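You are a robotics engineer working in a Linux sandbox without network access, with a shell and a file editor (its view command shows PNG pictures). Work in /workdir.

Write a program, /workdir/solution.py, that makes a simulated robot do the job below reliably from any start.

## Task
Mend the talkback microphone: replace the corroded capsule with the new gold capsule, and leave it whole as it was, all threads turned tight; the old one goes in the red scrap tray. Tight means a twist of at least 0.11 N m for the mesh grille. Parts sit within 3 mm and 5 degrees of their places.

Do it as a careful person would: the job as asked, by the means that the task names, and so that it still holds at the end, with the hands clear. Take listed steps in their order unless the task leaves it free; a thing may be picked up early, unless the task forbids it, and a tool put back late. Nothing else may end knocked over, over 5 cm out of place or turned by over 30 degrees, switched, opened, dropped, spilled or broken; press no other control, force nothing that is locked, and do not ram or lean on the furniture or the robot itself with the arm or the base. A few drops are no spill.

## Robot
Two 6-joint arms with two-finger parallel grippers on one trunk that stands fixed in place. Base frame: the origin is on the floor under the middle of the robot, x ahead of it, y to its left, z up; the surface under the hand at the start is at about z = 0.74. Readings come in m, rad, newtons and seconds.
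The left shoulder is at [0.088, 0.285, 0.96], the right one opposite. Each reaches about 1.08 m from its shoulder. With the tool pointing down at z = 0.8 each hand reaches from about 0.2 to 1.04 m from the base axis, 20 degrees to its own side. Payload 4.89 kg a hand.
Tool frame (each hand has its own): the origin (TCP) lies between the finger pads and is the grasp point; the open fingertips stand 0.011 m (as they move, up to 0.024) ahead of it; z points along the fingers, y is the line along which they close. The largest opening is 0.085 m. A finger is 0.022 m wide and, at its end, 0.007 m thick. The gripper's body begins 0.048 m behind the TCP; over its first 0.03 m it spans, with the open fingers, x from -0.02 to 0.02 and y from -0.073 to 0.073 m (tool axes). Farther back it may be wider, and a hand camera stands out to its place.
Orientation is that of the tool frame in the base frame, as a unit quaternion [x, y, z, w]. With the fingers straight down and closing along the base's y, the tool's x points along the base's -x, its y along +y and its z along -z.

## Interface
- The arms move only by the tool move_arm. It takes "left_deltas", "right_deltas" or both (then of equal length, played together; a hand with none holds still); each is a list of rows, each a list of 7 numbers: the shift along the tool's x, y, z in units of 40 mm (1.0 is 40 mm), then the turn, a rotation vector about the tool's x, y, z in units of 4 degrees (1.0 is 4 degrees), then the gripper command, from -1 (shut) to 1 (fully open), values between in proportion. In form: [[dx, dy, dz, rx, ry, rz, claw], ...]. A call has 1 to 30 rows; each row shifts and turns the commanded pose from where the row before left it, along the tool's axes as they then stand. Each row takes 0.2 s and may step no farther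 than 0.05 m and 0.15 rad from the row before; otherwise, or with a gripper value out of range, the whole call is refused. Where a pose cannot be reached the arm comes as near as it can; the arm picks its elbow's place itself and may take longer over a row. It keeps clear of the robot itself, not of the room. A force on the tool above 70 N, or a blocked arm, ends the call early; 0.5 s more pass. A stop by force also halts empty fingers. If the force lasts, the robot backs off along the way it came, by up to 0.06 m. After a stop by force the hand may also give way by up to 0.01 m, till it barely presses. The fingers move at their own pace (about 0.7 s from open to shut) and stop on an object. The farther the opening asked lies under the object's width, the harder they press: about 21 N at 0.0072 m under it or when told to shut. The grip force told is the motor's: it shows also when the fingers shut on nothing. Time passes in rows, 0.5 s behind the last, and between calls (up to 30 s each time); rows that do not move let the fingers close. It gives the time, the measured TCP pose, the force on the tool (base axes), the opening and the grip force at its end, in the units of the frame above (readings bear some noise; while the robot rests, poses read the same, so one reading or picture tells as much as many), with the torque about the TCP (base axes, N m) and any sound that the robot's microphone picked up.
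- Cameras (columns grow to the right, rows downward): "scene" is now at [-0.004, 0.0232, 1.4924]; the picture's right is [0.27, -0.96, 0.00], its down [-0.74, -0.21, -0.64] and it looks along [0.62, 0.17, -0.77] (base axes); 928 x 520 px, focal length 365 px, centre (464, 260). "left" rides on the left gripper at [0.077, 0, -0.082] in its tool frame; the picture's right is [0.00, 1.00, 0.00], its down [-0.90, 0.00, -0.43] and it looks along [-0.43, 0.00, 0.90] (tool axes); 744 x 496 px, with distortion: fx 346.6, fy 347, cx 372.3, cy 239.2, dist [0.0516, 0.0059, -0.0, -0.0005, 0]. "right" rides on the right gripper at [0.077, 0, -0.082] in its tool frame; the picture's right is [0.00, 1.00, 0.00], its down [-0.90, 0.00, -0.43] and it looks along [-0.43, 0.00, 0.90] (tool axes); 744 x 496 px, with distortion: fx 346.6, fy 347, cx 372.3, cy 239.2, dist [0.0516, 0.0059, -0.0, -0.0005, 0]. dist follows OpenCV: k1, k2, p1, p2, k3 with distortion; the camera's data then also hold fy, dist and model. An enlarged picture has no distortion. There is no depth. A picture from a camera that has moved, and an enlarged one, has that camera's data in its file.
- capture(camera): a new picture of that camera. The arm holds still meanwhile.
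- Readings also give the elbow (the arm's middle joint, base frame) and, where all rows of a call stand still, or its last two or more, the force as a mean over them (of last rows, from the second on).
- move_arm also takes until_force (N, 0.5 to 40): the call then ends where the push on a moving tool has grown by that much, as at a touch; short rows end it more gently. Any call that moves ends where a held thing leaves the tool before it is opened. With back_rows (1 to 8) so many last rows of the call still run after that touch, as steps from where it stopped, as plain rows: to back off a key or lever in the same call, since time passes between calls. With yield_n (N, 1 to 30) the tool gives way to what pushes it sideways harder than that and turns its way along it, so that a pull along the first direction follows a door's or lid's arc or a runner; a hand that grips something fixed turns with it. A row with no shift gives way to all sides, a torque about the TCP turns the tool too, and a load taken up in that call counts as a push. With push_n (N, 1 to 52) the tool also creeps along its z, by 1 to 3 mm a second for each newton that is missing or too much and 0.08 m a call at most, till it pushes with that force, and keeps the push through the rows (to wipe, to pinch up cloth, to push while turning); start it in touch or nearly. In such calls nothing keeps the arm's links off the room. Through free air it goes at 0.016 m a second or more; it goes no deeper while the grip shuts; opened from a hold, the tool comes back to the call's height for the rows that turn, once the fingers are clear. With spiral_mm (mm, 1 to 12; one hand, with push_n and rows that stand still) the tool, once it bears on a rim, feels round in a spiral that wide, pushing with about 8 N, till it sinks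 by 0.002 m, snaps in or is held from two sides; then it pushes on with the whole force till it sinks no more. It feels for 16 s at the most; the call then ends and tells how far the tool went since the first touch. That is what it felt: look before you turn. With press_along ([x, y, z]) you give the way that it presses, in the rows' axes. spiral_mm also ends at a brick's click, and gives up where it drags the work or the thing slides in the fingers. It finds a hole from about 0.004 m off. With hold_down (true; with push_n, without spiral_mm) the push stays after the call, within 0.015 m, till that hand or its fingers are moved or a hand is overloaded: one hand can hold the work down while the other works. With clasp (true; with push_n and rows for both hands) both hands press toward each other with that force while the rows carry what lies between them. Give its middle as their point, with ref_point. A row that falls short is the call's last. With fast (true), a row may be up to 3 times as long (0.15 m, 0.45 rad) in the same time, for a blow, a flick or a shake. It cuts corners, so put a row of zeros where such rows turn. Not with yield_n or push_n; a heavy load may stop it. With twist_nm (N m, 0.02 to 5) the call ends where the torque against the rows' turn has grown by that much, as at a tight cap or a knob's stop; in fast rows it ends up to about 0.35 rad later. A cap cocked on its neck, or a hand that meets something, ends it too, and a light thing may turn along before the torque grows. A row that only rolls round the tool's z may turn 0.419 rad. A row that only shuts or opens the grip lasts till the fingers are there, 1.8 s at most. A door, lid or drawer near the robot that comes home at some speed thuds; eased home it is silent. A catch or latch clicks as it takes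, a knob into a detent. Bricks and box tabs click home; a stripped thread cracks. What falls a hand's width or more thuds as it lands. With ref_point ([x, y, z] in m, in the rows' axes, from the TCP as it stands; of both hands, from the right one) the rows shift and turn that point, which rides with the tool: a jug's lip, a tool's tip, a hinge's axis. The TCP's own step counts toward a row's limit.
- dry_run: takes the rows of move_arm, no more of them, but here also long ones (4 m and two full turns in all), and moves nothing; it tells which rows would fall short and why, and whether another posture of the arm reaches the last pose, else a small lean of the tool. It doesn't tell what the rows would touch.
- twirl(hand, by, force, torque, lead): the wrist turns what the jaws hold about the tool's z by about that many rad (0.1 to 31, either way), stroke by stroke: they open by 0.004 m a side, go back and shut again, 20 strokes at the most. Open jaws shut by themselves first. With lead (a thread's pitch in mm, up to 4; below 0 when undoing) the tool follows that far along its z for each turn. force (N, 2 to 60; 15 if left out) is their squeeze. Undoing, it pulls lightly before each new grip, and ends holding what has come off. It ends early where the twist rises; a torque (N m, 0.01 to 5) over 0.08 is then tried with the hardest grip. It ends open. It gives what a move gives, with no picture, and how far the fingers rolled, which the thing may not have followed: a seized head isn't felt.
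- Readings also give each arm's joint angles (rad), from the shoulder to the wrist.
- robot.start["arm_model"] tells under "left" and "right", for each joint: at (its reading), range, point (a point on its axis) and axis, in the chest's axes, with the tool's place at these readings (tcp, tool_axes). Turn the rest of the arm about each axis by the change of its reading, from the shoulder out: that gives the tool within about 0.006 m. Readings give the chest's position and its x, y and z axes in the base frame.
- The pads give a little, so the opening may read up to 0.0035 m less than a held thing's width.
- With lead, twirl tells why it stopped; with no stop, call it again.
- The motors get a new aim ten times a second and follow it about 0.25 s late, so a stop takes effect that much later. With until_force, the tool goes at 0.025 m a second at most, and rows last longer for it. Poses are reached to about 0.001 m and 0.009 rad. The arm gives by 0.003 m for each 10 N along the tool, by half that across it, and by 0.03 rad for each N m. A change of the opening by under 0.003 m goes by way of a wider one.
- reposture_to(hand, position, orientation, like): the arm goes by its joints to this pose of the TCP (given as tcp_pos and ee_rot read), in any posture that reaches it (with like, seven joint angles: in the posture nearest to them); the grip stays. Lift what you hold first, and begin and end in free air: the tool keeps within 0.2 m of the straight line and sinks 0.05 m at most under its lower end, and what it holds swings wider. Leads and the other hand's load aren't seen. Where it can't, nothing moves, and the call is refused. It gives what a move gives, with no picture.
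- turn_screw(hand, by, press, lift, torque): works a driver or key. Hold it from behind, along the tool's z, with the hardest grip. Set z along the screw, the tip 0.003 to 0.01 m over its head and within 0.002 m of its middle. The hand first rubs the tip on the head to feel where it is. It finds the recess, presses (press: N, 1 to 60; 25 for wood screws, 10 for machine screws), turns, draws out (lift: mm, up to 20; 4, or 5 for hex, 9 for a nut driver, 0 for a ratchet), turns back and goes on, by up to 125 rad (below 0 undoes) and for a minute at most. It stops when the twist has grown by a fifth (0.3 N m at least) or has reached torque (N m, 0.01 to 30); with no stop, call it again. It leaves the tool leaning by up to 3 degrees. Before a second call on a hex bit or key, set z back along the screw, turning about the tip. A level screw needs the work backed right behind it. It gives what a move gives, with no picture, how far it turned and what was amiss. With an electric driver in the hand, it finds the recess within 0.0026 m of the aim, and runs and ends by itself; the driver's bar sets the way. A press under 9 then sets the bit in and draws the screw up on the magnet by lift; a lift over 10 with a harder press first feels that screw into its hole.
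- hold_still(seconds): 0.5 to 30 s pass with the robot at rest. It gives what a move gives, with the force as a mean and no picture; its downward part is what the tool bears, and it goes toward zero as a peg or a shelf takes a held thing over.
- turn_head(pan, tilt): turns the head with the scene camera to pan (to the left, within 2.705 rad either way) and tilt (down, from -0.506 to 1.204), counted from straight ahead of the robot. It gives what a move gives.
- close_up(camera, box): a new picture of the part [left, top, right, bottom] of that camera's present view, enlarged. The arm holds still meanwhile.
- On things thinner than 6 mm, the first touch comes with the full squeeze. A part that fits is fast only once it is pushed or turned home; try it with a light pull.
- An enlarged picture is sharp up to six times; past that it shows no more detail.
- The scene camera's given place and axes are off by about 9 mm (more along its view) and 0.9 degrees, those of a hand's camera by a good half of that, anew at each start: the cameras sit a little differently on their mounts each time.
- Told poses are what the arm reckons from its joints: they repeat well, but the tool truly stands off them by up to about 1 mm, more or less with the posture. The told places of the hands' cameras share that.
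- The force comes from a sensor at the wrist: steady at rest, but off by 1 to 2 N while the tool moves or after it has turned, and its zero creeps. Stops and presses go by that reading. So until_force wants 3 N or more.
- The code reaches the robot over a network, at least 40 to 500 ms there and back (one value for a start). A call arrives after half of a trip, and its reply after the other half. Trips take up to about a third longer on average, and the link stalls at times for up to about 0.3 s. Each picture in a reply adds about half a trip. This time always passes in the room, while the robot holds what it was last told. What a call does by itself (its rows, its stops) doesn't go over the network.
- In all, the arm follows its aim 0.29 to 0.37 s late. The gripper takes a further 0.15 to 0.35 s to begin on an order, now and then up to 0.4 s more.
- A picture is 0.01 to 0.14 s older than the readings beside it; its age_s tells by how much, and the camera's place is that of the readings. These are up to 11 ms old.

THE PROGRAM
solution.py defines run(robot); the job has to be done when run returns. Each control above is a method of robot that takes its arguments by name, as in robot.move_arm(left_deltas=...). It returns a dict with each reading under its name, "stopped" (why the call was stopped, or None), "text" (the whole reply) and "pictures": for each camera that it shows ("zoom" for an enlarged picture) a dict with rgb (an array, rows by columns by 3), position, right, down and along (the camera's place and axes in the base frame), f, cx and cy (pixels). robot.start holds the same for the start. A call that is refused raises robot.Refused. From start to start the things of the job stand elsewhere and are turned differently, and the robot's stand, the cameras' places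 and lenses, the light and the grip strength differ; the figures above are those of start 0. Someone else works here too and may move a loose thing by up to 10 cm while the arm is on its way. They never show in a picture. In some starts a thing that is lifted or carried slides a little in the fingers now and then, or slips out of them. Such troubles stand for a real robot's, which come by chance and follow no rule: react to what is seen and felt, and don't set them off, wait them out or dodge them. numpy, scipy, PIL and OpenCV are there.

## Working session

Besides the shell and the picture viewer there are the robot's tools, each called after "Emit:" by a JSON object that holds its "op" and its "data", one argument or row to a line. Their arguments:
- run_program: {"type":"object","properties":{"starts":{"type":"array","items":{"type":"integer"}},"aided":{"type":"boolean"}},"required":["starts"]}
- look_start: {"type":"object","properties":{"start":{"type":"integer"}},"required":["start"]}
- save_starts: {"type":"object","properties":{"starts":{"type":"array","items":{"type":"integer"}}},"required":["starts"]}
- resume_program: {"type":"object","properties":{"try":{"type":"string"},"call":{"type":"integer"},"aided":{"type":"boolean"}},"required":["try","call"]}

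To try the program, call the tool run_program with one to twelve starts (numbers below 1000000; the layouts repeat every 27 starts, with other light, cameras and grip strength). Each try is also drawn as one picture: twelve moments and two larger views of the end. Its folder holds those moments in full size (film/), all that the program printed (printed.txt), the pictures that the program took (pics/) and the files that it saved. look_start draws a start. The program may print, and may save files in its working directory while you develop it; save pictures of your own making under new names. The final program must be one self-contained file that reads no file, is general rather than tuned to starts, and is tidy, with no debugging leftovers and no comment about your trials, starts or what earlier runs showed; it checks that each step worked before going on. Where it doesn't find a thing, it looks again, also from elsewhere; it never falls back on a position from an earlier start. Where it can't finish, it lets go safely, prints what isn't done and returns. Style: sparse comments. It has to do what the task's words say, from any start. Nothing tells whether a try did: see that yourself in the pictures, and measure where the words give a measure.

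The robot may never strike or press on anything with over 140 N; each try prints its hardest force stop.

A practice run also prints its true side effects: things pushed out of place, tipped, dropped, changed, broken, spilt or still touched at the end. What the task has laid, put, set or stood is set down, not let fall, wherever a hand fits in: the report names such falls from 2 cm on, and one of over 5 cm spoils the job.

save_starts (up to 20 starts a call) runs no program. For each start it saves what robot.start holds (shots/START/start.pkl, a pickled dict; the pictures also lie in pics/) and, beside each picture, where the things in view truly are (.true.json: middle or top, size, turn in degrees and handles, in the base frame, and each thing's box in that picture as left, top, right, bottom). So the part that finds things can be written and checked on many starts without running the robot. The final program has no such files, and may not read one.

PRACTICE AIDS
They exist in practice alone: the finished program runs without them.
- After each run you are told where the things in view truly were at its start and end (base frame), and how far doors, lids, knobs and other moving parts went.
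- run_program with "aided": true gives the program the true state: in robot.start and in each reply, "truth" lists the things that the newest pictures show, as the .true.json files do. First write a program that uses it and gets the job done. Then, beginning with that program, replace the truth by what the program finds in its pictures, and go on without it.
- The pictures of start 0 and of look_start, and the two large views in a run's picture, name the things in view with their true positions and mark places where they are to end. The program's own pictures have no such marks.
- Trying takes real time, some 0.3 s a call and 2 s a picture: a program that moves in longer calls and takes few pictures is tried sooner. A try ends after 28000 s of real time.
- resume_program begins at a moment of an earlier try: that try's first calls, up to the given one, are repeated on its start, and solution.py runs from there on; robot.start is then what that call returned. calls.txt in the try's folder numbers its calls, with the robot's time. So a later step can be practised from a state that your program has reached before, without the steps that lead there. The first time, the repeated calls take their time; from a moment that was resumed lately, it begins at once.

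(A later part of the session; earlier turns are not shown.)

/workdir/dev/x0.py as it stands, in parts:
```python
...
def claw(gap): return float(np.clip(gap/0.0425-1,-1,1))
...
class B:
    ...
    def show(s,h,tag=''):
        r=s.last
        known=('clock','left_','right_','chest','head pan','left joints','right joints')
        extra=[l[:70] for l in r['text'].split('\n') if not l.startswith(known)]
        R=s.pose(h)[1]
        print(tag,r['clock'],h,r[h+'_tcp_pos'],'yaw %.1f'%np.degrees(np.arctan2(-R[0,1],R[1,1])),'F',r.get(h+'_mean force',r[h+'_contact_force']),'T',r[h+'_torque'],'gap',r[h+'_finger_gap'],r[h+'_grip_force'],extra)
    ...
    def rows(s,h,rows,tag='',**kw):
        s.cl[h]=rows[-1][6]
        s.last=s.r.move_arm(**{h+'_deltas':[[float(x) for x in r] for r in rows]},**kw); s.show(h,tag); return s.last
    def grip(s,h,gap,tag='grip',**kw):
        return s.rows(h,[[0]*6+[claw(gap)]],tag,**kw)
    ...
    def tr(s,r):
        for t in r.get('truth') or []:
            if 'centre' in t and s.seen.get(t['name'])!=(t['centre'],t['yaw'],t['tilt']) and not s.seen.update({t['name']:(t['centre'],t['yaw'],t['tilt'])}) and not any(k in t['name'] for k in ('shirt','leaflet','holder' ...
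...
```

```bash
cd /workdir && awk '/> scrap \[/{p=1} p' runs/018_start1/trace.txt | grep -v 'close_up\|> find\|> measure_stand\|sightings .view,mic\|> lift\|> release' | cut -c1-230 | head -170
```

```text
   > scrap [] -> None  cpu1.7
 > step [] -> None  cpu2.2
84 top_part/find/measure_stand move_arm 176.4 left [0.7137, 0.0619, 0.9097] q6 0.003 F [-1.3, -0.8, 0.8] Tz -0.02 gap 0.0853 0.2  
         > refine [microphone,P([0.7133 0.06   0.791 ],0.0)] -> [P([0.7144 0.0614 0.791 ],0.0),0.9915]  ERR microphone [ 0.4  0.4 17. ] tilt 0.0/0 cpu0.0
     > refine [bare neck,P([0.7144 0.0614 0.808 ],0.0)] -> [P([0.7144 0.0614 0.8101],0.0),0.7242]  cpu0.0
   > top_part [] -> bare neck  cpu0.5
87 offer/fetch/find/measure_part move_arm 182.3 left [0.9145, -0.0508, 0.8639] q6 -0.993 F [-2.3, -2.2, 0.1] Tz 0.12 gap 0.0853 0.0  
           > sightings [view,gold capsule,[ 0.9496 -0.0649  0.7611],0.0500,[microphone,scrap tray,mesh grille,foam liner,corroded capsule]] -> [[ 0.916  -0.0757  0.7611]]  cpu0.0
89 offer/fetch/find/measure_part move_arm 186.4 left [0.8812, -0.0607, 0.8646] q6 0.4 F [-1.0, -0.1, -0.8] Tz -0.02 gap 0.0853 0.0  
           > sightings [view,gold capsule,[ 0.916  -0.0757  0.7611],0.0500,[microphone,scrap tray,mesh grille,foam liner,corroded capsule]] -> [[ 0.9179 -0.0732  0.7611]]  cpu0.0
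           > locate [gold capsule,[ 0.9149 -0.0729  0.7648]] -> [P([ 0.915  -0.073   0.7574],0.5),0.9288]  ERR gold capsule [0.  0.  0.4] tilt 0.5/0 cpu0.0
         > measure_part [,gold capsule,[ 0.9496 -0.0649  0.74  ]] -> True  cpu0.3
       > plan [,left,gold capsule,[0.7144 0.0614 0.86  ],30] -> Plan(1.60,left,P([ 0.9095 -0.0707  0.7803],150.0),roll -0.0,[0.7144 0.0614 0.86  ])  cpu0.1
       > plan [,right,gold capsule,[0.7144 0.0614 0.86  ],30] -> Plan(2.41,right,P([ 0.913  -0.0735  0.7781],170.0),roll 0.0,[0.7144 0.0614 0.86  ])  cpu0.1
91 offer/fetch/straddle move_arm 189.4 left [0.9094, -0.0697, 0.8197] q6 0.005 F [-2.3, -0.5, -0.8] Tz 0.05 gap 0.0443 0.1  
         > refine [gold capsule,P([ 0.915  -0.073   0.7574],0.0)] -> [P([ 0.9154 -0.0732  0.7574],0.0),0.9515]  ERR gold capsule [ 0.4 -0.2  0.4] tilt 0.0/0 cpu0.0
93 offer/fetch/straddle move_arm 192.3 left [0.9103, -0.0705, 0.7799] q6 0.005 F [0.5, 0.0, 0.6] Tz -0.03 gap 0.0443 0.0 {'until_force': 7} 
         > align [] -> None  miss [ 0.4347  0.4073 -0.4008] cpu0.0
       > straddle [,gold capsule,Plan(1.60,left,P([ 0.9095 -0.0707  0.7803],150.0),roll -0.0,[0.7144 0.0614 0.86  ])] -> None  cpu0.1
94 offer/fetch move_arm 194.4 left [0.9103, -0.0706, 0.78] q6 0.005 F [0.4, -0.29, 0.33] Tz 0.02 gap 0.0238 23.1  
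95 offer/fetch/lift move_arm 195.9 left [0.9104, -0.0705, 0.792] q6 0.005 F [0.5, 0.0, -0.4] Tz -0.05 gap 0.0238 22.4  
      T gold capsule [0.915, -0.073, 0.769] 16.0 0 [0.752, 0.786]
     > fetch [,gold capsule,[left,right],30] -> M  cpu0.7
96 offer/bring_over move_arm 198.0 left [0.9097, -0.0699, 0.9121] q6 0.005 F [0.6, 0.3, -0.4] Tz -0.07 gap 0.0 18.2  
      T gold capsule [0.898, -0.097, 0.752] -35.0 90 [0.735, 0.769]
       !! bring_over the gold capsule is not in the fingers
     !! offer the gold capsule is not in the fingers
   !! step the gold capsule is not in the fingers
97 free_hand move_arm 199.3 left [0.9097, -0.0699, 0.9122] q6 0.005 F [0.43, -0.06, 0.24] Tz -0.02 gap 0.0119 0.2  
98 free_hand move_arm 200.2 left [0.9095, -0.0699, 0.9171] q6 0.005 F [0.6, 0.2, -0.6] Tz -0.03 gap 0.0119 0.0  
   > free_hand [] -> None  cpu0.0
 > recover [] -> None  cpu0.0
99 top_part/find/measure_stand move_arm 203.8 left [0.7136, 0.0618, 0.9094] q6 0.0 F [1.8, 0.5, 1.8] Tz 0.03 gap 0.0853 0.0  
         > refine [microphone,P([0.7133 0.0611 0.791 ],0.0)] -> [P([0.7145 0.0614 0.791 ],0.0),0.9937]  ERR microphone [ 0.5  0.4 17. ] tilt 0.0/0 cpu0.0
     > refine [bare neck,P([0.7145 0.0614 0.808 ],0.0)] -> [P([0.7145 0.0614 0.8099],0.0),0.7257]  cpu0.0
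   > top_part [] -> bare neck  cpu0.6
102 offer/fetch/find/measure_part move_arm 209.4 left [0.8802, -0.0577, 0.8643] q6 -1.002 F [0.0, -1.5, 1.3] Tz 0.07 gap 0.085 0.1  
           > sightings [view,gold capsule,[ 0.915  -0.0721  0.7611],0.0500,[microphone,scrap tray,mesh grille,foam liner,corroded capsule]] -> [[ 0.894  -0.0934  0.7611]]  cpu0.0
104 offer/fetch/find/measure_part move_arm 213.6 left [0.8594, -0.0783, 0.8648] q6 0.4 F [1.5, 0.6, 0.6] Tz -0.08 gap 0.0853 0.1  
           > sightings [view,gold capsule,[ 0.894  -0.0934  0.7611],0.0500,[microphone,scrap tray,mesh grille,foam liner,corroded capsule]] -> [[ 0.8889 -0.0965  0.7611]]  cpu0.0
           > locate [gold capsule,[ 0.8958 -0.0982  0.7538]] -> [P([ 0.8983 -0.0962  0.7529],90.4),0.8765]  ERR gold capsule [0.3 0.8 0.9] tilt 90.4/90 cpu1.0
         > measure_part [,gold capsule,[ 0.915  -0.0721  0.74  ]] -> True  cpu1.3
         > free_spot [,gold capsule,[left,left]] -> [0.65 0.2  0.74]  cpu0.0
         > plan [,left,gold capsule,[0.65 0.2  0.74],60,True] -> Plan(inf,None,None,roll None,None)  cpu0.0
         > free_spot [,gold capsule,[right,left]] -> [0.58 0.12 0.74]  cpu0.0
         > plan [,right,gold capsule,[0.58 0.12 0.74],60,True] -> Plan(4.89,right,P([ 0.8901 -0.1084  0.769 ],140.0),roll -0.78,[0.58 0.12 0.74])  cpu0.0
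106 offer/fetch/park/straddle move_arm 220.9 left [0.5079, 0.4191, 1.1579] q6 -0.005 F [2.5, 1.2, 0.7] Tz 0.02 gap 0.0853 0.0  
107 offer/fetch/park/straddle/find/calibrate/measure_stand move_arm 226.0 right [0.7164, 0.0611, 0.9106] q6 0.007 F [0.3, 0.3, -0.9] Tz 0.01 gap 0.0853 0.0  
                 > refine [microphone,P([0.7132 0.0556 0.791 ],0.0)] -> [P([0.718  0.0581 0.7818],0.0),0.9931]  ERR microphone [ 4.  -2.9  7.8] tilt 0.0/0 cpu0.0
109 offer/fetch/park/straddle/find/calibrate move_arm 230.6 right [0.7195, 0.0576, 0.901] q6 1.6 F [-0.8, -1.9, 2.4] Tz 0.0 gap 0.0853 0.0  
111 offer/fetch/park/straddle/find/calibrate move_arm 235.4 right [0.7195, 0.0572, 0.971] q6 -0.003 F [0.1, 0.8, -1.5] Tz 0.01 gap 0.0853 0.0  
113 offer/fetch/park/straddle/find/calibrate move_arm 240.1 right [0.7197, 0.0578, 0.9008] q6 -1.6 F [0.8, 2.3, -3.7] Tz 0.04 gap 0.0853 0.0  
               > fit [] -> [[-0.0035  0.0017 -0.      0.0014  0.0005 -0.0094 -0.0054  0.0057  0.0028],0.9952]  cpu0.1
             > calibrate [,microphone,[0.7145 0.0614 0.74  ]] -> True  mount [ 1.4231  0.4955 -9.411  -5.416   5.7461  2.7653] ERR microphone [ 0.5 -1.1 17. ] tilt 0.0/0 cpu0.6
115 offer/fetch/park/straddle move_arm 246.3 right [0.8917, -0.1095, 0.8114] q6 -0.778 F [0.9, 2.8, -1.5] Tz -0.04 gap 0.0439 0.0  
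           > refine [gold capsule,P([ 0.8983 -0.0962  0.7529],90.4)] -> [P([ 0.8979 -0.0969  0.7529],90.4),0.8399]  ERR gold capsule [-0.1  0.1  0.9] tilt 90.4/90 cpu0.0
117 offer/fetch/park/straddle move_arm 249.1 right [0.8919, -0.1103, 0.7699] q6 -0.78 F [-0.2, -0.2, 0.0] Tz 0.0 gap 0.0439 0.0 {'until_force': 7} 
118 offer/fetch/park/straddle/align move_arm 250.0 right [0.8885, -0.1081, 0.7689] q6 -0.778 F [-0.1, -0.8, 0.3] Tz 0.01 gap 0.0439 0.0  
119 offer/fetch/park/straddle/align move_arm 250.9 right [0.8897, -0.1093, 0.7688] q6 -0.777 F [0.2, -0.6, -0.3] Tz 0.04 gap 0.0439 0.1  
           > align [] -> None  miss [ 0.1099 -0.2155 -0.1812] cpu0.0
         > straddle [,gold capsule,Plan(4.89,right,P([ 0.8901 -0.1084  0.769 ],140.0),roll -0.78,[0.58 0.12 0.74])] -> None  cpu0.7
120 offer/fetch/park move_arm 252.4 right [0.8896, -0.1092, 0.7689] q6 -0.777 F [-0.08, -0.19, -0.08] Tz -0.02 gap 0.0241 22.4  
121 offer/fetch/park/lift move_arm 253.9 right [0.8898, -0.109, 0.7809] q6 -0.777 F [-0.2, -0.8, -1.0] Tz 0.0 gap 0.0241 22.9  
      T gold capsule [0.898, -0.097, 0.764] -35.0 90 [0.747, 0.781]
122 offer/fetch/park move_arm 256.1 right [0.89, -0.11, 0.9015] q6 -0.778 F [0.0, -0.6, -0.5] Tz 0.0 gap 0.0238 23.1  
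      T gold capsule [0.898, -0.098, 0.882] -36.0 91 [0.865, 0.899]
123 offer/fetch/park move_arm 262.8 right [0.5788, 0.1312, 0.901] q6 -0.955 F [-0.4, -1.7, -2.1] Tz 0.09 gap 0.0238 23.0  
      T gold capsule [0.587, 0.113, 0.886] 78.0 2 [0.869, 0.903]
124 offer/fetch/park move_arm 263.9 right [0.5748, 0.1341, 0.9008] q6 -0.963 F [0.1, -1.6, -2.4] Tz 0.04 gap 0.0238 22.7  
      T gold capsule [0.583, 0.116, 0.886] 78.0 1 [0.869, 0.903]
125 offer/fetch/park move_arm 265.8 right [0.575, 0.134, 0.7946] q6 -0.963 F [-0.1, -2.0, -2.1] Tz 0.09 gap 0.0238 22.6  
      T gold capsule [0.584, 0.116, 0.78] 78.0 1 [0.763, 0.797]
             > refine [gold capsule,P([0.5821 0.1195 0.7799],0.1)] -> [P([0.5821 0.1195 0.7905],0.1),0.4546]  ERR gold capsule [-1.9  3.5 10.5] tilt 0.1/1 cpu0.0
             > refine [gold capsule,P([0.5821 0.1195 0.7729],0.1)] -> [P([0.5821 0.1195 0.7905],0.1),0.4548]  ERR gold capsule [-1.9  3.5 10.5] tilt 0.1/1 cpu0.0
             > refine [gold capsule,P([0.5821 0.1195 0.7659],0.1)] -> [P([0.5821 0.1195 0.7905],0.1),0.4530]  ERR gold capsule [-1.9  3.5 10.5] tilt 0.1/1 cpu0.0
             > refine [gold capsule,P([0.5821 0.1195 0.7869],0.1)] -> [P([0.5821 0.1195 0.7905],0.1),0.4488]  ERR gold capsule [-1.9  3.5 10.5] tilt 0.1/1 cpu0.0
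             > refine [gold capsule,P([0.5821 0.1195 0.7905],0.1)] -> [P([0.5824 0.1172 0.787 ],4.4),0.8738]  ERR gold capsule [-1.6  1.2  7. ] tilt 4.4/1 cpu0.0
           > check_hold [] -> None  hold [ 5.9032  0.7651 18.9652] ERR gold capsule [-1.6  1.2  7. ] tilt 4.4/1 cpu0.2
127 offer/fetch/park/set_down move_arm 269.0 right [0.5753, 0.1356, 0.7729] q6 -0.998 F [-0.5, -0.7, 0.7] Tz 0.07 gap 0.0238 23.0 {'until_force': 4} ['stopped in row 12 (right hand): touch; ']
      T gold capsule [0.584, 0.118, 0.757] 78.0 3 [0.739, 0.775]
             > refine [gold capsule,P([0.5825 0.1192 0.7643],1.0)] -> [P([0.5825 0.1192 0.7644],1.0),0.7786]  ERR gold capsule [-1.5  1.2  7.4] tilt 1.0/3 cpu0.0
             > refine [gold capsule,P([0.5825 0.1192 0.7573],1.0)] -> [P([0.5825 0.1192 0.7644],1.0),0.7812]  ERR gold capsule [-1.5  1.2  7.4] tilt 1.0/3 cpu0.0
             > refine [gold capsule,P([0.5825 0.1192 0.7503],1.0)] -> [P([0.5825 0.1192 0.7644],1.0),0.7786]  ERR gold capsule [-1.5  1.2  7.4] tilt 1.0/3 cpu0.0
             > refine [gold capsule,P([0.5825 0.1192 0.7433],1.0)] -> [P([0.5825 0.1192 0.7643],1.0),0.7796]  ERR gold capsule [-1.5  1.2  7.3] tilt 1.0/3 cpu0.0
             > refine [gold capsule,P([0.5825 0.1192 0.7713],1.0)] -> [P([0.5825 0.1192 0.7644],1.0),0.7787]  ERR gold capsule [-1.5  1.2  7.4] tilt 1.0/3 cpu0.0
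             > refine [gold capsule,P([0.5825 0.1192 0.7644],1.0)] -> [P([0.582  0.1193 0.7635],3.2),0.8755]  ERR gold capsule [-2.   1.3  6.5] tilt 3.2/3 cpu0.0
           > check_hold [] -> None  hold [ 5.9884  0.7636 18.8855] ERR gold capsule [-1.5  1.2  7.4] tilt 1.0/3 cpu0.2
129 offer/fetch/park/set_down move_arm 270.5 right [0.5754, 0.1358, 0.773] q6 -1.004 F [0.6, 0.1, 1.0] Tz -0.02 gap 0.0238 23.2 {'until_force': 4} ['stopped in row 3 (right hand): touch; ']
      T gold capsule [0.584, 0.119, 0.757] 78.0 4 [0.739, 0.775]
             > refine [gold capsule,P([0.5825 0.1194 0.7644],0.8)] -> [P([0.5825 0.1194 0.764 ],0.8),0.8045]  ERR gold capsule [-1.5  0.4  7. ] tilt 0.8/4 cpu0.0
             > refine [gold capsule,P([0.5825 0.1194 0.7574],0.8)] -> [P([0.5825 0.1194 0.764 ],0.8),0.8017]  ERR gold capsule [-1.5  0.4  7. ] tilt 0.8/4 cpu0.0
             > refine [gold capsule,P([0.5825 0.1194 0.7504],0.8)] -> [P([0.5825 0.1194 0.764 ],0.8),0.8028]  ERR gold capsule [-1.5  0.4  7. ] tilt 0.8/4 cpu0.0
             > refine [gold capsule,P([0.5825 0.1194 0.7434],0.8)] -> [P([0.5825 0.1194 0.764 ],0.8),0.8043]  ERR gold capsule [-1.5  0.4  7. ] tilt 0.8/4 cpu0.0
             > refine [gold capsule,P([0.5825 0.1194 0.7714],0.8)] -> [P([0.5825 0.1194 0.764 ],0.8),0.8023]  ERR gold capsule [-1.5  0.4  7. ] tilt 0.8/4 cpu0.0
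             > refine [gold capsule,P([0.5825 0.1194 0.764 ],0.8)] -> [P([0.5821 0.1195 0.7634],3.0),0.8395]  ERR gold capsule [-1.9  0.5  6.4] tilt 3.0/4 cpu0.0
           > check_hold [] -> None  hold [ 5.6877  0.766  19.1678] ERR gold capsule [-1.5  0.4  7. ] tilt 0.8/4 cpu0.2
131 offer/fetch/park/set_down move_arm 272.1 right [0.5747, 0.1355, 0.7733] q6 -1.007 F [0.3, -0.3, 1.2] Tz 0.01 gap 0.0238 22.7 {'until_force': 4} ['stopped in row 4 (right hand): touch; ']
      T gold capsule [0.583, 0.119, 0.757] 78.0 4 [0.739, 0.775]
132 offer/fetch/park/set_down/release move_arm 273.4 right [0.5747, 0.1355, 0.7732] q6 -1.007 F [0.02, -0.36, 0.1] Tz 0.04 gap 0.0407 0.0  
      T gold capsule [0.582, 0.12, 0.757] 78.0 0 [0.74, 0.774]
133 offer/fetch/park/set_down/release move_arm 275.1 right [0.5748, 0.1355, 0.8213] q6 -1.009 F [-0.1, -0.1, -0.6] Tz -0.02 gap 0.0407 0.0  
         > set_down [,[0.58 0.12 0.74],0.7400,M] -> None  cpu0.6
       > park [,gold capsule] -> None  cpu1.6
134 offer/fetch/find/measure_part move_arm 281.9 right [0.5817, 0.1201, 0.867] q6 0.848 F [-0.6, -1.8, 3.7] Tz -0.02 gap 0.0853 0.1  
135 offer/fetch/find/measure_part move_arm 283.8 right [0.5819, 0.1187, 0.8703] q6 1.0 F [-0.7, -1.5, 4.7] Tz -0.02 gap 0.0853 0.1  
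           > sightings [view,gold capsule,[0.5818 0.1192 0.7611],0.0500,[microphone,scrap tray,mesh grille,foam liner,corroded capsule]] -> [[0.5828 0.1172 0.7611]]  cpu0.0
137 offer/fetch/find/measure_part move_arm 287.9 right [0.5833, 0.1168, 0.8707] q6 -0.4 F [-0.3, 0.0, 1.0] Tz 0.01 gap 0.0853 0.0  
           > sightings [view,gold capsule,[0.5828 0.1172 0.7611],0.0500,[microphone,scrap tray,mesh grille,foam liner,corroded capsule]] -> [[0.5793 0.1125 0.7611]]  cpu0.0
           > locate [gold capsule,[0.5828 0.1155 0.7547]] -> [P([0.5828 0.1188 0.7572],0.1),0.7430]  ERR gold capsule [ 0.8 -1.2  0.2] tilt 0.1/0 cpu0.0
         > measure_part [,gold capsule,[0.5818 0.1192 0.74  ]] -> True  cpu0.3
       > plan [,left,gold capsule,[0.7145 0.0599 0.86  ],30] -> Plan(0.00,left,P([0.5828 0.1188 0.7762],180.0),roll -0.0,[0.7145 0.0599 0.86  ])  cpu0.1
       > plan [,right,gold capsule,[0.7145 0.0599 0.86  ],30] -> Plan(2.00,right,P([0.5828 0.1188 0.7762],180.0),roll -0.0,[0.7145 0.0599 0.86  ])  cpu0.1
139 offer/fetch/straddle move_arm 293.9 right [0.5112, -0.421, 1.1581] q6 -0.007 F [-0.5, -1.6, 3.8] Tz -0.04 gap 0.0853 0.0  
140 offer/fetch/straddle move_arm 298.2 left [0.5841, 0.118, 0.8189] q6 0.01 F [1.6, 0.7, 0.9] Tz 0.04 gap 0.0439 0.1  
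      T gold capsule [0.512, 0.088, 0.752] 114.0 90 [0.735, 0.769]
         > refine [gold capsule,P([0.5828 0.1188 0.7572],0.0)] -> [P([0.5836 0.119  0.7572],0.0),0.0642]  ERR gold capsule [71.6 31.   5.2] tilt 0.0/90 cpu0.0
         !! straddle the gold capsule is no longer where it was
       !! fetch the gold capsule is no longer where it was
     !! offer the gold capsule is no longer where it was
   !! step the gold capsule is no longer where it was
142 free_hand move_arm 300.8 left [0.5837, 0.1179, 0.8992] q6 0.01 F [1.6, 0.0, 0.8] Tz 0.01 gap 0.0439 0.1  
   > free_hand [] -> None  cpu0.0
 > recover [] -> None  cpu0.0
143 top_part/find/measure_stand move_arm 302.7 left [0.7159, 0.0593, 0.9104] q6 0.009 F [1.1, 0.3, 1.0] Tz 0.01 gap 0.0853 0.1  
         > refine [microphone,P([0.7123 0.0626 0.791 ],0.0)] -> [P([0.7144 0.0613 0.791 ],0.0),0.9932]  ERR microphone [ 0.4  0.3 17. ] tilt 0.0/0 cpu0.0
145 top_part move_arm 303.8 left [0.7155, 0.0614, 0.9105] q6 0.005 F [0.9, 0.0, 1.3] Tz 0.02 gap 0.0853 0.1  
     > refine [bare neck,P([0.7144 0.0613 0.808 ],0.0)] -> [P([0.7144 0.0613 0.81  ],0.0),0.7142]  cpu0.0
   > top_part [] -> bare neck  cpu0.5
147 offer/fetch/find/measure_part move_arm 307.8 left [0.5837, 0.1174, 0.8711] q6 -0.995 F [1.2, -0.4, 2.1] Tz 0.03 gap 0.0853 0.1  
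           > sightings [view,gold capsule,[0.5828 0.1188 0.7611],0.0500,[microphone,scrap tray,mesh grille,foam liner,corroded capsule]] -> []  cpu0.0
         > measure_part [,gold capsule,[0.5828 0.1188 0.74  ]] -> False  cpu0.1
149 offer/fetch/find move_arm 310.2 left [0.5835, 0.1178, 0.9398] q6 -1.491 F [-0.2, -0.4, 2.6] Tz -0.01 gap 0.0853 0.1  
150 offer/fetch/find capture {'camera': 'left'} 
         > sightings [view,gold capsule,[0.5828 0.1188 0.74  ],0.2500,[microphone,scrap tray,mesh grille,foam liner,corroded capsule]] -> [[0.5173 0.0922 0.7611],[0.5606 0.009  0.7611]]  cpu0.1
151 offer/fetch/find/measure_part move_arm 312.8 left [0.5186, 0.0911, 0.8704] q6 -0.997 F [0.3, -0.8, 2.9] Tz 0.02 gap 0.0853 0.1  
           > sightings [view,gold capsule,[0.5173 0.0922 0.7611],0.0500,[microphone,scrap tray,mesh grille,foam liner,corroded capsule]] -> [[0.513  0.0917 0.7611]]  cpu0.0
153 offer/fetch/find/measure_part move_arm 316.9 left [0.5144, 0.0903, 0.8704] q6 0.403 F [1.8, 1.3, 0.6] Tz 0.03 gap 0.0853 0.1  
           > sightings [view,gold capsule,[0.513  0.0917 0.7611],0.0500,[microphone,scrap tray,mesh grille,foam liner,corroded capsule]] -> [[0.51   0.0891 0.7611]]  cpu0.0
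           > locate [gold capsule,[0.5132 0.089  0.7537]] -> [P([0.5117 0.0885 0.7533],90.1),0.9404]  ERR gold capsule [-0.3  0.5  1.3] tilt 90.1/90 cpu1.0
         > measure_part [,gold capsule,[0.5173 0.0922 0.7611]] -> True  cpu1.2
         > free_spot [,gold capsule,[left,left]] -> [0.65 0.2  0.74]  cpu0.0
         > plan [,left,gold capsule,[0.65 0.2  0.74],60,True] -> Plan(2.86,left,P([0.5264 0.0953 0.768 ],130.0),roll -0.42,[0.65 0.2  0.74])  cpu0.1
         > free_spot [,gold capsule,[right,left]] -> [0.58 0.12 0.74]  cpu0.0
         > plan [,right,gold capsule,[0.58 0.12 0.74],60,True] -> Plan(5.58,right,P([0.525  0.0946 0.7695],140.0),roll 0.13,[0.58 0.12 0.74])  cpu0.0
155 offer/fetch/park/straddle move_arm 322.1 left [0.5283, 0.0939, 0.8099] q6 0.421 F [3.7, 2.8, 2.6] Tz 0.18 gap 0.0439 0.1  
           > refine [gold capsule,P([0.5117 0.0885 0.7533],90.1)] -> [P([0.5119 0.0889 0.7533],90.1),0.9338]  ERR gold capsule [-0.1  0.9  1.3] tilt 90.1/90 cpu0.0
157 offer/fetch/park/straddle move_arm 325.0 left [0.5289, 0.094, 0.7676] q6 0.421 F [-0.2, -0.4, 0.5] Tz -0.02 gap 0.0439 0.0 {'until_force': 7} 
158 offer/fetch/park/straddle/align move_arm 325.9 left [0.527, 0.0959, 0.7677] q6 0.419 F [0.0, -0.3, 0.1] Tz -0.04 gap 0.0439 0.1  
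           > align [] -> None  miss [ 0.3978  0.2201 -0.3057] cpu0.0
         > straddle [,gold capsule,Plan(2.86,left,P([0.5264 0.0953 0.768 ],130.0),roll -0.42,[0.65 0.2  0.74])] -> None  cpu0.1
159 offer/fetch/park move_arm 328.1 left [0.5269, 0.0958, 0.7678] q6 0.419 F [-0.18, -0.14, 0.3] Tz -0.01 gap 0.0238 23.1  
      T gold capsule [0.512, 0.089, 0.752] 114.0 90 [0.735, 0.769]
160 offer/fetch/park/lift move_arm 329.6 left [0.5266, 0.0958, 0.7799] q6 0.419 F [-0.5, -0.4, -0.8] Tz -0.03 gap 0.0238 22.8  
      T gold capsule [0.511, 0.089, 0.764] 114.0 90 [0.747, 0.781]
161 offer/fetch/park move_arm 336.3 left [0.6335, 0.1848, 0.7939] q6 0.935 F [-1.7, -2.4, -4.7] Tz 0.02 gap 0.0238 22.4  
      T gold capsule [0.645, 0.194, 0.776] 93.0 4 [0.758, 0.794]
162 offer/fetch/park move_arm 338.0 left [0.64, 0.1892, 0.7947] q6 0.967 F [-1.5, -2.5, -5.1] Tz 0.03 gap 0.0238 22.9  
      T gold capsule [0.652, 0.199, 0.778] 95.0 0 [0.761, 0.795]
             > refine [gold capsule,P([0.6512 0.1985 0.7782],0.3)] -> [P([0.6512 0.1985 0.7795],0.3),0.5382]  ERR gold capsule [-0.8 -0.5  1.5] tilt 0.3/0 cpu0.0
             > refine [gold capsule,P([0.6512 0.1985 0.7852],0.3)] -> [P([0.6512 0.1985 0.7795],0.3),0.5500]  ERR gold capsule [-0.8 -0.5  1.5] tilt 0.3/0 cpu0.0
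             > refine [gold capsule,P([0.6512 0.1985 0.7795],0.3)] -> [P([0.6538 0.201  0.7789],1.1),0.6891]  ERR gold capsule [1.8 2.  0.9] tilt 1.1/0 cpu0.0
           > check_hold [] -> None  hold [-1.2092 -0.0071 20.9882] ERR gold capsule [-0.8 -0.5  1.5] tilt 0.3/0 cpu0.2
164 offer/fetch/park/set_down move_arm 341.1 left [0.6403, 0.19, 0.7735] q6 0.965 F [0.6, -0.2, -0.1] Tz 0.03 gap 0.0238 22.9 {'until_force': 4} ['stopped in row 11 (left hand): touch; ']
      T gold capsule [0.652, 0.2, 0.757] 95.0 0 [0.74, 0.774]
165 offer/fetch/park/set_down/release move_arm 342.6 left [0.6402, 0.19, 0.7736] q6 0.965 F [0.5, 0.18, -0.4] Tz 0.01 gap 0.0403 0.0  
166 offer/fetch/park/set_down/release move_arm 344.1 left [0.6402, 0.1901, 0.8153] q6 0.965 F [0.4, 0.5, -0.4] Tz -0.02 gap 0.0403 0.1  
         > set_down [,[0.65 0.2  0.74],0.7400,M] -> None  cpu0.2
       > park [,gold capsule] -> None  cpu0.5
167 offer/fetch/find/measure_part move_arm 350.9 left [0.6498, 0.1991, 0.8687] q6 -0.92 F [-1.6, -1.2, 3.8] Tz -0.01 gap 0.085 0.1  
168 offer/fetch/find/measure_part move_arm 352.3 left [0.651, 0.199, 0.8713] q6 -1.0 F [-1.6, -0.7, 4.3] Tz -0.02 gap 0.085 0.0  
```

```bash
cd /workdir && sed -n 36,92p runs/018_start11/trace.txt | cut -c1-230; grep 'unscrew move\|T talk' runs/017_start11/trace.txt | cut -c1-200
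```

```text
     > find [,microphone,g] -> None  cpu0.1
15 top_part close_up {'camera': 'right', 'box': [237, 161, 504, 339]} 
     > refine [mesh grille,P([ 0.6913 -0.2785  0.8283],0.0)] -> [P([ 0.6913 -0.2786  0.8282],0.0),0.9823]  ERR mesh grille [-0.7  0.4  0.2] tilt 0.0/0 cpu0.0
     > refine [mesh grille,P([ 0.6913 -0.2785  0.8373],0.0)] -> [P([ 0.6913 -0.2786  0.8282],0.0),0.9826]  ERR mesh grille [-0.7  0.4  0.2] tilt 0.0/0 cpu0.0
     > refine [mesh grille,P([ 0.6913 -0.2785  0.8463],0.0)] -> [P([ 0.6912 -0.2786  0.8282],0.0),0.9828]  ERR mesh grille [-0.8  0.4  0.2] tilt 0.0/0 cpu0.0
   > top_part [] -> mesh grille  cpu1.0
16 unscrew/straddle move_arm 35.4 right [0.6912, -0.2794, 0.903] q6 -0.003 F [0.2, -0.5, 0.1] Tz 0.02 gap 0.0633 0.1  
17 unscrew/straddle close_up {'camera': 'right', 'box': [214, 151, 526, 359]} 
       > refine [mesh grille,P([ 0.6912 -0.2786  0.8282],0.0)] -> [P([ 0.6914 -0.2786  0.8282],0.0),0.9753]  ERR mesh grille [-0.6  0.4  0.2] tilt 0.0/0 cpu0.0
18 unscrew/straddle move_arm 39.5 right [0.6911, -0.2789, 0.8433] q6 -0.003 F [0.1, 0.1, 0.7] Tz -0.01 gap 0.0633 0.0 {'until_force': 7} 
       > align [] -> None  miss [-0.279  -0.2891 -0.6441] cpu0.0
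     > straddle [,mesh grille,Plan(0.00,right,P([ 0.6912 -0.2786  0.8439],180.0),roll -0.0,None)] -> None  cpu0.1
19 unscrew move_arm 41.9 right [0.6915, -0.279, 0.8432] q6 2.705 F [6.3, -2.9, 6.6] Tz -0.03 gap 0.0633 0.0  
20 unscrew move_arm 44.1 right [0.6913, -0.2784, 0.8434] q6 2.702 F [5.07, -0.47, 7.53] Tz -0.04 gap 0.0444 40.6  
21 unscrew move_arm 50.6 right [0.6909, -0.2777, 0.8445] q6 -2.697 F [-8.5, 6.8, -4.4] Tz -0.03 gap 0.0444 40.8  
      T talkback microphone [0.691, -0.279, 0.774] -168.0 0 [0.74, 0.808]
      T mesh grille [0.692, -0.279, 0.829] 141.0 0 [0.799, 0.86]
22 unscrew move_arm 52.5 right [0.6908, -0.2778, 0.8445] q6 -2.697 F [-5.92, 3.71, -6.88] Tz 0.01 gap 0.0633 0.1  
      T mesh grille [0.691, -0.279, 0.829] 141.0 0 [0.799, 0.86]
23 unscrew move_arm 56.3 right [0.6916, -0.2789, 0.8436] q6 2.704 F [6.4, -2.9, 6.4] Tz -0.03 gap 0.0633 0.0  
24 unscrew move_arm 58.3 right [0.691, -0.2783, 0.8434] q6 2.702 F [5.31, -0.27, 6.68] Tz -0.04 gap 0.0437 40.6  
25 unscrew move_arm 64.8 right [0.691, -0.278, 0.8445] q6 -2.698 F [-8.5, 6.8, -4.5] Tz -0.01 gap 0.0437 41.0  
      T mesh grille [0.691, -0.279, 0.83] 90.0 0 [0.8, 0.86]
26 unscrew move_arm 66.8 right [0.691, -0.2779, 0.8445] q6 -2.697 F [-6.08, 3.57, -7.04] Tz 0.0 gap 0.0637 0.0  
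27 unscrew move_arm 70.6 right [0.6917, -0.2791, 0.8437] q6 2.705 F [6.6, -3.2, 6.4] Tz -0.02 gap 0.0637 0.1  
28 unscrew move_arm 72.9 right [0.6914, -0.2783, 0.8429] q6 2.702 F [6.33, -0.84, 6.59] Tz -0.03 gap 0.0437 40.5  
29 unscrew move_arm 79.3 right [0.6914, -0.278, 0.8438] q6 -2.693 F [-7.2, 7.7, -6.5] Tz -0.01 gap 0.043 39.7  
      T mesh grille [0.691, -0.279, 0.831] 38.0 0 [0.801, 0.861]
30 unscrew move_arm 81.2 right [0.6914, -0.2779, 0.8438] q6 -2.691 F [-5.94, 3.75, -6.85] Tz 0.01 gap 0.0633 0.1  
31 unscrew move_arm 85.0 right [0.6911, -0.2791, 0.8434] q6 2.704 F [6.8, -3.2, 6.3] Tz -0.03 gap 0.0633 0.1  
32 unscrew move_arm 87.3 right [0.6911, -0.2783, 0.8436] q6 2.7 F [5.85, -0.68, 6.37] Tz -0.03 gap 0.0444 41.1  
33 unscrew move_arm 94.0 right [0.6911, -0.2782, 0.8441] q6 -2.7 F [-7.1, 7.7, -4.1] Tz 0.03 gap 0.0444 40.5  
      T mesh grille [0.692, -0.279, 0.831] -13.0 0 [0.801, 0.862]
34 unscrew move_arm 96.4 right [0.691, -0.2785, 0.848] q6 -2.7 F [0.1, 0.5, -0.2] Tz 0.0 gap 0.0444 40.4 {'until_force': 5} ['stopped in row 9 (right hand): touch; ']
      T mesh grille [0.691, -0.28, 0.835] -13.0 0 [0.805, 0.866]
35 unscrew move_arm 97.5 right [0.6912, -0.2785, 0.8474] q6 -2.702 F [-0.9, 3.0, 0.8] Tz -0.02 gap 0.0444 40.2  
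      T mesh grille [0.692, -0.28, 0.835] -13.0 0 [0.804, 0.865]
36 unscrew move_arm 99.1 right [0.6922, -0.279, 0.8474] q6 -2.698 F [-0.51, 0.94, -0.01] Tz 0.01 gap 0.0633 0.1  
      T mesh grille [0.691, -0.279, 0.831] -14.0 0 [0.801, 0.862]
37 unscrew move_arm 103.0 right [0.6921, -0.2795, 0.8478] q6 2.705 F [12.9, -6.3, 13.0] Tz -0.05 gap 0.0633 0.1  
38 unscrew move_arm 105.0 right [0.6917, -0.278, 0.8475] q6 2.704 F [11.87, -3.67, 13.03] Tz -0.06 gap 0.0441 40.6  
39 unscrew move_arm 111.5 right [0.692, -0.2795, 0.8444] q6 -2.691 F [0.4, -0.7, -3.2] Tz -0.12 gap 0.0441 39.2  
      T talkback microphone [0.692, -0.281, 0.774] 80.0 0 [0.74, 0.808]
      T mesh grille [0.692, -0.281, 0.831] -123.0 0 [0.801, 0.862]
40 unscrew move_arm 114.5 right [0.6917, -0.2793, 0.8576] q6 -2.693 F [0.0, 0.1, -0.8] Tz 0.01 gap 0.0441 39.9 {'until_force': 5} 
      T mesh grille [0.692, -0.28, 0.845] -123.0 0 [0.814, 0.875]
   > unscrew [] -> None  cpu0.2
41 lift move_arm 117.3 right [0.6919, -0.2793, 0.8967] q6 -2.693 F [-0.1, 0.2, -0.5] Tz -0.01 gap 0.043 37.9  
      T talkback microphone [0.692, -0.28, 0.774] 81.0 0 [0.74, 0.808]
      T mesh grille [0.692, -0.28, 0.863] -118.0 0 [0.832, 0.893]
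   > lift [] -> None  cpu0.0
     > free_spot [,mesh grille,[right,right]] -> [ 0.79 -0.15  0.74]  cpu0.0
42 put_aside move_arm 118.4 right [0.6918, -0.2793, 0.9086] q6 -2.693 F [-0.2, 0.0, -0.4] Tz 0.0 gap 0.043 37.8  
      T mesh grille [0.692, -0.28, 0.875] -118.0 0 [0.845, 0.905]
43 put_aside move_arm 125.3 right [0.7868, -0.1555, 0.9081] q6 -0.017 F [5.2, -3.2, 6.0] Tz -0.02 gap 0.0427 36.4  
      T mesh grille [0.786, -0.157, 0.869] 101.0 0 [0.839, 0.899]
44 put_aside move_arm 126.9 right [0.7906, -0.1504, 0.9087] q6 0.094 F [5.6, -3.4, 6.2] Tz -0.04 gap 0.0427 36.5  
      T talkback microphone [0.692, -0.279, 0.774] -169.0 0 [0.74, 0.808]
22 unscrew move_arm 45.1 right [0.6908, -0.2784, 0.844] q6 2.702 F [5.9, -2.6, 6.6] Tz -0.02 gap 0.0633 0.0  
23 unscrew move_arm 47.3 right [0.6909, -0.2786, 0.8442] q6 2.7 F [6.02, -2.71, 6.57] Tz -0.03 gap 0.0444 40.8  
24 unscrew move_arm 53.8 right [0.6905, -0.2775, 0.8452] q6 -2.705 F [-8.9, 5.7, -4.1] Tz 0.0 gap 0.0444 40.5  
      T talkback microphone [0.691, -0.279, 0.774] -168.0 0 [0.74, 0.808]
25 unscrew move_arm 55.2 right [0.691, -0.2788, 0.844] q6 -2.702 F [-6.84, 4.39, -6.13] Tz 0.03 gap 0.0633 0.2  
26 unscrew move_arm 59.0 right [0.6915, -0.2784, 0.8444] q6 2.705 F [6.6, -3.1, 6.3] Tz -0.03 gap 0.0633 0.0  
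30 unscrew move_arm 64.2 right [0.6907, -0.2782, 0.8448] q6 2.71 F [6.31, -3.37, 7.82] Tz -0.03 gap 0.0437 40.1  
31 unscrew move_arm 70.6 right [0.6909, -0.2775, 0.8454] q6 -2.693 F [-7.2, 6.7, -3.6] Tz -0.01 gap 0.0437 39.8  
32 unscrew move_arm 72.7 right [0.6909, -0.2775, 0.8454] q6 -2.695 F [-5.8, 3.36, -6.82] Tz 0.01 gap 0.0633 0.1  
33 unscrew move_arm 76.5 right [0.6909, -0.2787, 0.8446] q6 2.705 F [6.7, -3.3, 6.2] Tz 0.0 gap 0.0633 0.0  
34 unscrew move_arm 78.8 right [0.6908, -0.2782, 0.8448] q6 2.702 F [6.07, -2.95, 7.67] Tz -0.02 gap 0.0437 40.7  
35 unscrew move_arm 85.2 right [0.6909, -0.2775, 0.8455] q6 -2.7 F [-4.1, 5.9, -4.0] Tz -0.01 gap 0.0437 40.6  
36 unscrew move_arm 87.0 right [0.691, -0.2775, 0.8455] q6 -2.704 F [-5.72, 3.42, -6.72] Tz 0.01 gap 0.0637 0.1  
37 unscrew move_arm 90.9 right [0.6908, -0.2786, 0.8441] q6 2.705 F [6.2, -3.0, 6.4] Tz -0.03 gap 0.0637 0.0  
38 unscrew move_arm 93.1 right [0.6908, -0.2784, 0.8443] q6 2.702 F [6.37, -2.87, 6.53] Tz -0.02 gap 0.0444 40.7  
39 unscrew move_arm 99.6 right [0.6909, -0.2777, 0.845] q6 -2.698 F [-5.1, 3.9, -4.5] Tz -0.01 gap 0.0444 40.4  
40 unscrew move_arm 102.6 right [0.6913, -0.2783, 0.8543] q6 -2.698 F [-0.5, 0.2, -0.8] Tz 0.0 gap 0.0444 41.2 {'until_force': 5} 
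```

```bash
cd /workdir && cat dev/model.py | cut -c1-300; sed -n 60,90p dev/x0.py; sed -n 19,23p runs/018_start11/calls.txt | cut -c1-300
cat dev/x0.py > solution.py; cat >> solution.py <<'E'
def run(robot):
    b=B(robot); h='right'; b.show(h)
    b.grip(h,0.06)
    b.rows(h,[[0]*6+[-1]]*8,'close',yield_n=1)
    print(b.last['text'])
    for i in range(10): b.rows(h,[[0,0,-0.03,0,0,0,-1]],'up')
E
```

```text
_MODEL={'left': {'at': [-0.20595, 0.01134, 0.0, 1.85127, 1.86192, 1.5701, -0.20682], 'range': [[-2.96706, 2.96706], [-1.65806, 1.95477], [0.0, 0.0], [0.03491, 2.86234], [-1.15192, 4.76475], [-2.96706, 2.96706], [-3.05433, 3.05433]], 'point': [[0.06, 0.42, 0.0], [0.0882, 0.2849, 0.0], [0.0882, 0.2849

class Patched:
    def __init__(s,robot):
        s._r=robot; s.Refused=robot.Refused
        s.start=dict(robot.start)
        if 'left_tcp_pos' not in s.start: s.start.update({k:v for k,v in robot.hold_still(seconds=0.5).items() if k!='pictures'})
        s.start.setdefault('arm_model',_MODEL)
    def __getattr__(s,n): return getattr(s._r,n)
        for t in r.get('truth') or []:
            if 'centre' in t and s.seen.get(t['name'])!=(t['centre'],t['yaw'],t['tilt']) and not s.seen.update({t['name']:(t['centre'],t['yaw'],t['tilt'])}) and not any(k in t['name'] for k in ('shirt','leaflet','holder','tray')): print('    T',t['name'],t['centre'],t['size'],t['yaw'],t['tilt'],t['foot_top_z'])
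def find(r,name):
    return [t for t in r['truth'] if name in t['name'] and 'centre' in t][0]
19 41.9 s move_arm
20 44.1 s move_arm
21 50.6 s move_arm
22 52.5 s move_arm
23 56.3 s move_arm
```

Emit:
{"op": "resume_program", "data": {
  "try": "018_start11",
  "call": 33,
  "aided": true
}}

```text
start 11: the program ran to its end; ended at 109 s after 12 calls; force stops 0; side effects: tm grille is still touched; picture: runs/019_start11/film.png
truly, at the start (base frame, m): talkback microphone middle [0.692, -0.279, 0.774], turned -169.0 degrees; gold capsule middle [0.435, -0.387, 0.757], turned -109.0 degrees; mesh grille middle [0.692, -0.279, 0.828], turned -169.0 degrees; red scrap tray top [0.621, -0.49, 0.744], turned -162.0 degrees; microphone leaflet middle [0.565, -0.689, 0.873], turned 178.0 degrees; red scrap tray middle [0.621, -0.49, 0.752], turned -162.0 degrees; capsule holder middle [0.525, -0.32, 0.748], turned -180.0 degrees
truly, at the end (base frame, m): talkback microphone middle [0.691, -0.279, 0.774], turned -168.0 degrees; gold capsule middle [0.435, -0.387, 0.757], turned -109.0 degrees; mesh grille middle [0.692, -0.279, 0.842], turned -13.0 degrees; red scrap tray top [0.621, -0.49, 0.744], turned -162.0 degrees; capsule holder middle [0.525, -0.32, 0.748], turned -180.0 degrees; red scrap tray middle [0.621, -0.49, 0.752], turned -162.0 degrees; folded teal t-shirt middle [0.912, -0.473, 0.771], turned -179.0 degrees; folded teal t-shirt middle [0.915, -0.471, 0.75], turned 179.0 degrees; microphone leaflet middle [0.565, -0.689, 0.873], turned 178.0 degrees
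 94.0 right [0.6911, -0.2784, 0.844] yaw 155.3 F [-7.1, 7.7, -4.1] T [-0.42, -0.82, 0.03] gap 0.0444 40.5 []
grip 96.1 right [0.691, -0.2784, 0.844] yaw 155.4 F [-6.0, 3.74, -6.68] T [-0.62, -0.87, 0.02] gap 0.0598 0.1 []
close 98.9 right [0.6913, -0.2784, 0.8444] yaw 155.4 F [-0.01, -0.07, -0.09] T [0.03, 0.0, -0.01] gap 0.0444 40.6 []
clock: 98.9
left_tcp_pos: [0.5109, 0.4203, 1.16]
left_ee_rot: [-0.15, 0.989, 0.001, 0.0]
left_contact_force: [0.2, 0.1, -0.8]
left_mean force: [0.07, 0.34, -0.44]
left_torque: [-0.02, 0.0, -0.01]
left_finger_gap: 0.0851
left_grip_force: 0.0
left_joint angles: [-0.302, -0.143, 0.0, 1.66, 1.517, 1.573, 0.0]
left_elbow: [0.0039, 0.3951, 1.3809]
right_tcp_pos: [0.6913, -0.2784, 0.8444]
right_ee_rot: [0.977, -0.213, -0.001, 0.001]
right_contact_force: [0.0, -0.2, -0.2]
right_mean force: [-0.01, -0.07, -0.09]
right_torque: [0.03, 0.0, -0.01]
right_finger_gap: 0.0444
right_grip_force: 40.6
right_joint angles: [0.012, 0.546, 0.0, 1.67, 2.215, 1.573, -2.698]
right_elbow: [0.2811, -0.4101, 1.3229]
right joints allow a turn about the tool's z of: [5.76, -0.349]
chest position: [0.0, 0.0003, 0.9601]
chest axes: [[1.0, 0.0, 0.0], [0.0, 1.0, 0.0], [0.0, 0.0, 1.0]]
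head pan, tilt: [-0.468, 0.824]
up 99.9 right [0.6914, -0.2783, 0.8451] yaw 155.4 F [0.1, 0.0, -1.1] T [0.01, 0.02, -0.02] gap 0.0444 40.9 []
up 101.0 right [0.6913, -0.2782, 0.8462] yaw 155.4 F [-0.1, -0.1, -1.3] T [0.01, -0.03, -0.01] gap 0.0444 40.4 []
up 102.0 right [0.6912, -0.2784, 0.8471] yaw 155.4 F [0.2, -0.1, -1.2] T [0.02, 0.03, -0.01] gap 0.0444 40.2 []
up 103.0 right [0.6914, -0.2782, 0.8486] yaw 155.4 F [0.1, 0.2, -1.2] T [-0.02, 0.01, -0.01] gap 0.0444 40.8 []
up 104.1 right [0.6914, -0.2784, 0.8495] yaw 155.4 F [0.2, 0.4, -1.1] T [-0.07, 0.03, -0.02] gap 0.0444 40.3 []
up 105.1 right [0.6914, -0.2783, 0.8511] yaw 155.4 F [0.4, 0.2, -0.9] T [-0.02, 0.05, -0.01] gap 0.0444 40.4 []
up 106.1 right [0.6912, -0.2785, 0.852] yaw 155.4 F [0.2, 0.3, -1.0] T [-0.05, 0.02, -0.02] gap 0.0444 40.4 []
up 107.2 right [0.6916, -0.2784, 0.8535] yaw 155.4 F [0.3, 0.2, -1.2] T [-0.01, 0.04, -0.02] gap 0.0444 40.3 []
up 108.2 right [0.6916, -0.2784, 0.8545] yaw 155.4 F [0.0, 0.2, -1.3] T [-0.02, 0.0, -0.02] gap 0.0444 40.6 []
up 109.2 right [0.6915, -0.2785, 0.8555] yaw 155.4 F [0.2, 0.0, -1.4] T [0.0, 0.02, 0.0] gap 0.0444 40.4 []
```

```bash
cd /workdir && cat dev/x0.py > solution.py; cat >> solution.py <<'E'
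def run(robot):
    b=B(robot); h='right'; b.show(h)
    for k in range(2):
        b.grip(h,0.063)
        b.rows(h,[[0,0,0,0,0,np.degrees(5.4/15)/4,claw(0.063)]]*15,'back')
        b.rows(h,[[0]*6+[-1]]*8,'close',yield_n=1)
        for i in range(4):
            b.rows(h,[[0,0,0,0,0,-np.degrees(5.4/28)/4,-1]]*7,'turn'); b.tr(b.last)
    b.grip(h,0.063)
    b.rows(h,[[0]*6+[-1]]*8,'close',yield_n=1)
    b.rows(h,[[0,0,0,0,0,np.degrees(5.4/28)/4,-1]]*20,'in'); b.tr(b.last)
    b.grip(h,0.063)
    b.rows(h,[[0]*6+[-1]]*1,'close',yield_n=1)
    b.rows(h,[[0,0,-0.025,0,0,0,-1]]*10,'pull',until_force=5,yield_n=1); b.tr(b.last)
    for i in range(6): b.rows(h,[[0,0,-0.03,0,0,0,-1]],'up'); b.tr(b.last)
    for i in range(7): b.rows(h,[[0,0,0.03,0,0,0,-1]],'down'); b.tr(b.last)
E
```

```text
(no output)
```

Emit:
{"op": "resume_program", "data": {
  "try": "018_start11",
  "call": 33,
  "aided": true
}}

```text
start 11: the program ran to its end; ended at 159 s after 33 calls; force stops 0; side effects: tm grille is still touched; picture: runs/020_start11/film.png
truly, at the start (base frame, m): talkback microphone middle [0.692, -0.279, 0.774], turned -169.0 degrees; gold capsule middle [0.435, -0.387, 0.757], turned -109.0 degrees; mesh grille middle [0.692, -0.279, 0.828], turned -169.0 degrees; red scrap tray top [0.621, -0.49, 0.744], turned -162.0 degrees; microphone leaflet middle [0.565, -0.689, 0.873], turned 178.0 degrees; red scrap tray middle [0.621, -0.49, 0.752], turned -162.0 degrees; capsule holder middle [0.525, -0.32, 0.748], turned -180.0 degrees
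truly, at the end (base frame, m): talkback microphone middle [0.691, -0.279, 0.774], turned -168.0 degrees; gold capsule middle [0.435, -0.387, 0.757], turned -109.0 degrees; mesh grille middle [0.691, -0.279, 0.831], turned 24.0 degrees; red scrap tray top [0.621, -0.49, 0.744], turned -162.0 degrees; capsule holder middle [0.525, -0.32, 0.748], turned -180.0 degrees; red scrap tray middle [0.621, -0.49, 0.752], turned -162.0 degrees; folded teal t-shirt middle [0.912, -0.473, 0.771], turned -179.0 degrees; folded teal t-shirt middle [0.915, -0.471, 0.75], turned 179.0 degrees; microphone leaflet middle [0.565, -0.689, 0.873], turned 178.0 degrees
.0, -0.03, 0.01] gap 0.0427 40.2 []
pull 145.5 right [0.6917, -0.2786, 0.8446] yaw -65.7 F [-0.7, 0.3, 0.0] T [-0.05, 0.03, 0.01] gap 0.0427 40.4 ['stopped in row 5 (right hand): the force on the tool changed by as muc']
up 146.6 right [0.6917, -0.2786, 0.8446] yaw -65.7 F [0.1, 0.2, -2.2] T [-0.03, 0.01, 0.01] gap 0.0427 39.5 []
up 147.6 right [0.6917, -0.2786, 0.8446] yaw -65.7 F [0.2, 0.3, -5.0] T [-0.03, 0.02, 0.0] gap 0.0427 39.7 []
up 148.6 right [0.6917, -0.2786, 0.8446] yaw -65.7 F [0.1, 0.4, -10.9] T [-0.03, -0.03, 0.01] gap 0.0427 40.0 []
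up 149.7 right [0.6917, -0.2786, 0.8447] yaw -65.7 F [0.0, 0.3, -14.3] T [-0.02, 0.01, -0.01] gap 0.0427 40.3 []
    T talkback microphone [0.692, -0.279, 0.774] [0.124, 0.124, 0.068] -168.0 0 [0.74, 0.808]
up 150.7 right [0.6919, -0.2788, 0.8457] yaw -65.7 F [-0.3, 0.1, -14.9] T [-0.05, -0.05, 0.0] gap 0.0427 39.8 []
    T talkback microphone [0.692, -0.279, 0.775] [0.124, 0.124, 0.068] -168.0 0 [0.741, 0.809]
    T mesh grille [0.692, -0.279, 0.832] [0.043, 0.043, 0.06] 24.0 0 [0.802, 0.862]
up 151.7 right [0.6922, -0.279, 0.8467] yaw -65.7 F [-0.5, 0.4, -15.9] T [-0.07, -0.04, 0.01] gap 0.0427 40.0 []
    T talkback microphone [0.692, -0.279, 0.776] [0.124, 0.124, 0.068] -168.0 0 [0.742, 0.81]
    T mesh grille [0.692, -0.279, 0.833] [0.043, 0.043, 0.06] 24.0 0 [0.803, 0.863]
down 152.8 right [0.6913, -0.2786, 0.8456] yaw -65.7 F [-0.1, 0.2, -15.8] T [-0.05, 0.0, 0.0] gap 0.0427 40.5 []
    T talkback microphone [0.691, -0.279, 0.775] [0.124, 0.124, 0.068] -168.0 0 [0.741, 0.809]
    T mesh grille [0.691, -0.279, 0.832] [0.043, 0.043, 0.06] 24.0 0 [0.802, 0.862]
down 153.8 right [0.6916, -0.2787, 0.845] yaw -65.7 F [-0.3, 0.3, -14.8] T [-0.03, -0.08, 0.03] gap 0.0427 40.4 []
    T talkback microphone [0.691, -0.279, 0.774] [0.124, 0.124, 0.068] -168.0 0 [0.74, 0.808]
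    T mesh grille [0.691, -0.279, 0.831] [0.043, 0.043, 0.06] 24.0 0 [0.801, 0.861]
down 154.8 right [0.6918, -0.2786, 0.8449] yaw -65.7 F [-0.7, 0.4, -13.0] T [-0.03, 0.01, 0.01] gap 0.0427 40.4 []
down 155.9 right [0.6918, -0.2787, 0.8449] yaw -65.7 F [-1.1, 0.6, -9.7] T [-0.04, 0.04, 0.02] gap 0.0427 40.4 []
down 156.9 right [0.6918, -0.2786, 0.8449] yaw -65.7 F [-1.4, 0.3, -4.2] T [-0.02, 0.05, 0.02] gap 0.0427 40.2 []
down 157.9 right [0.6918, -0.2786, 0.8449] yaw -65.7 F [-0.7, 0.3, -0.8] T [-0.06, 0.09, 0.02] gap 0.0427 40.2 []
down 159.0 right [0.6918, -0.2786, 0.8449] yaw -65.7 F [-0.4, 0.0, 2.1] T [-0.01, 0.08, 0.02] gap 0.0427 40.3 []
```

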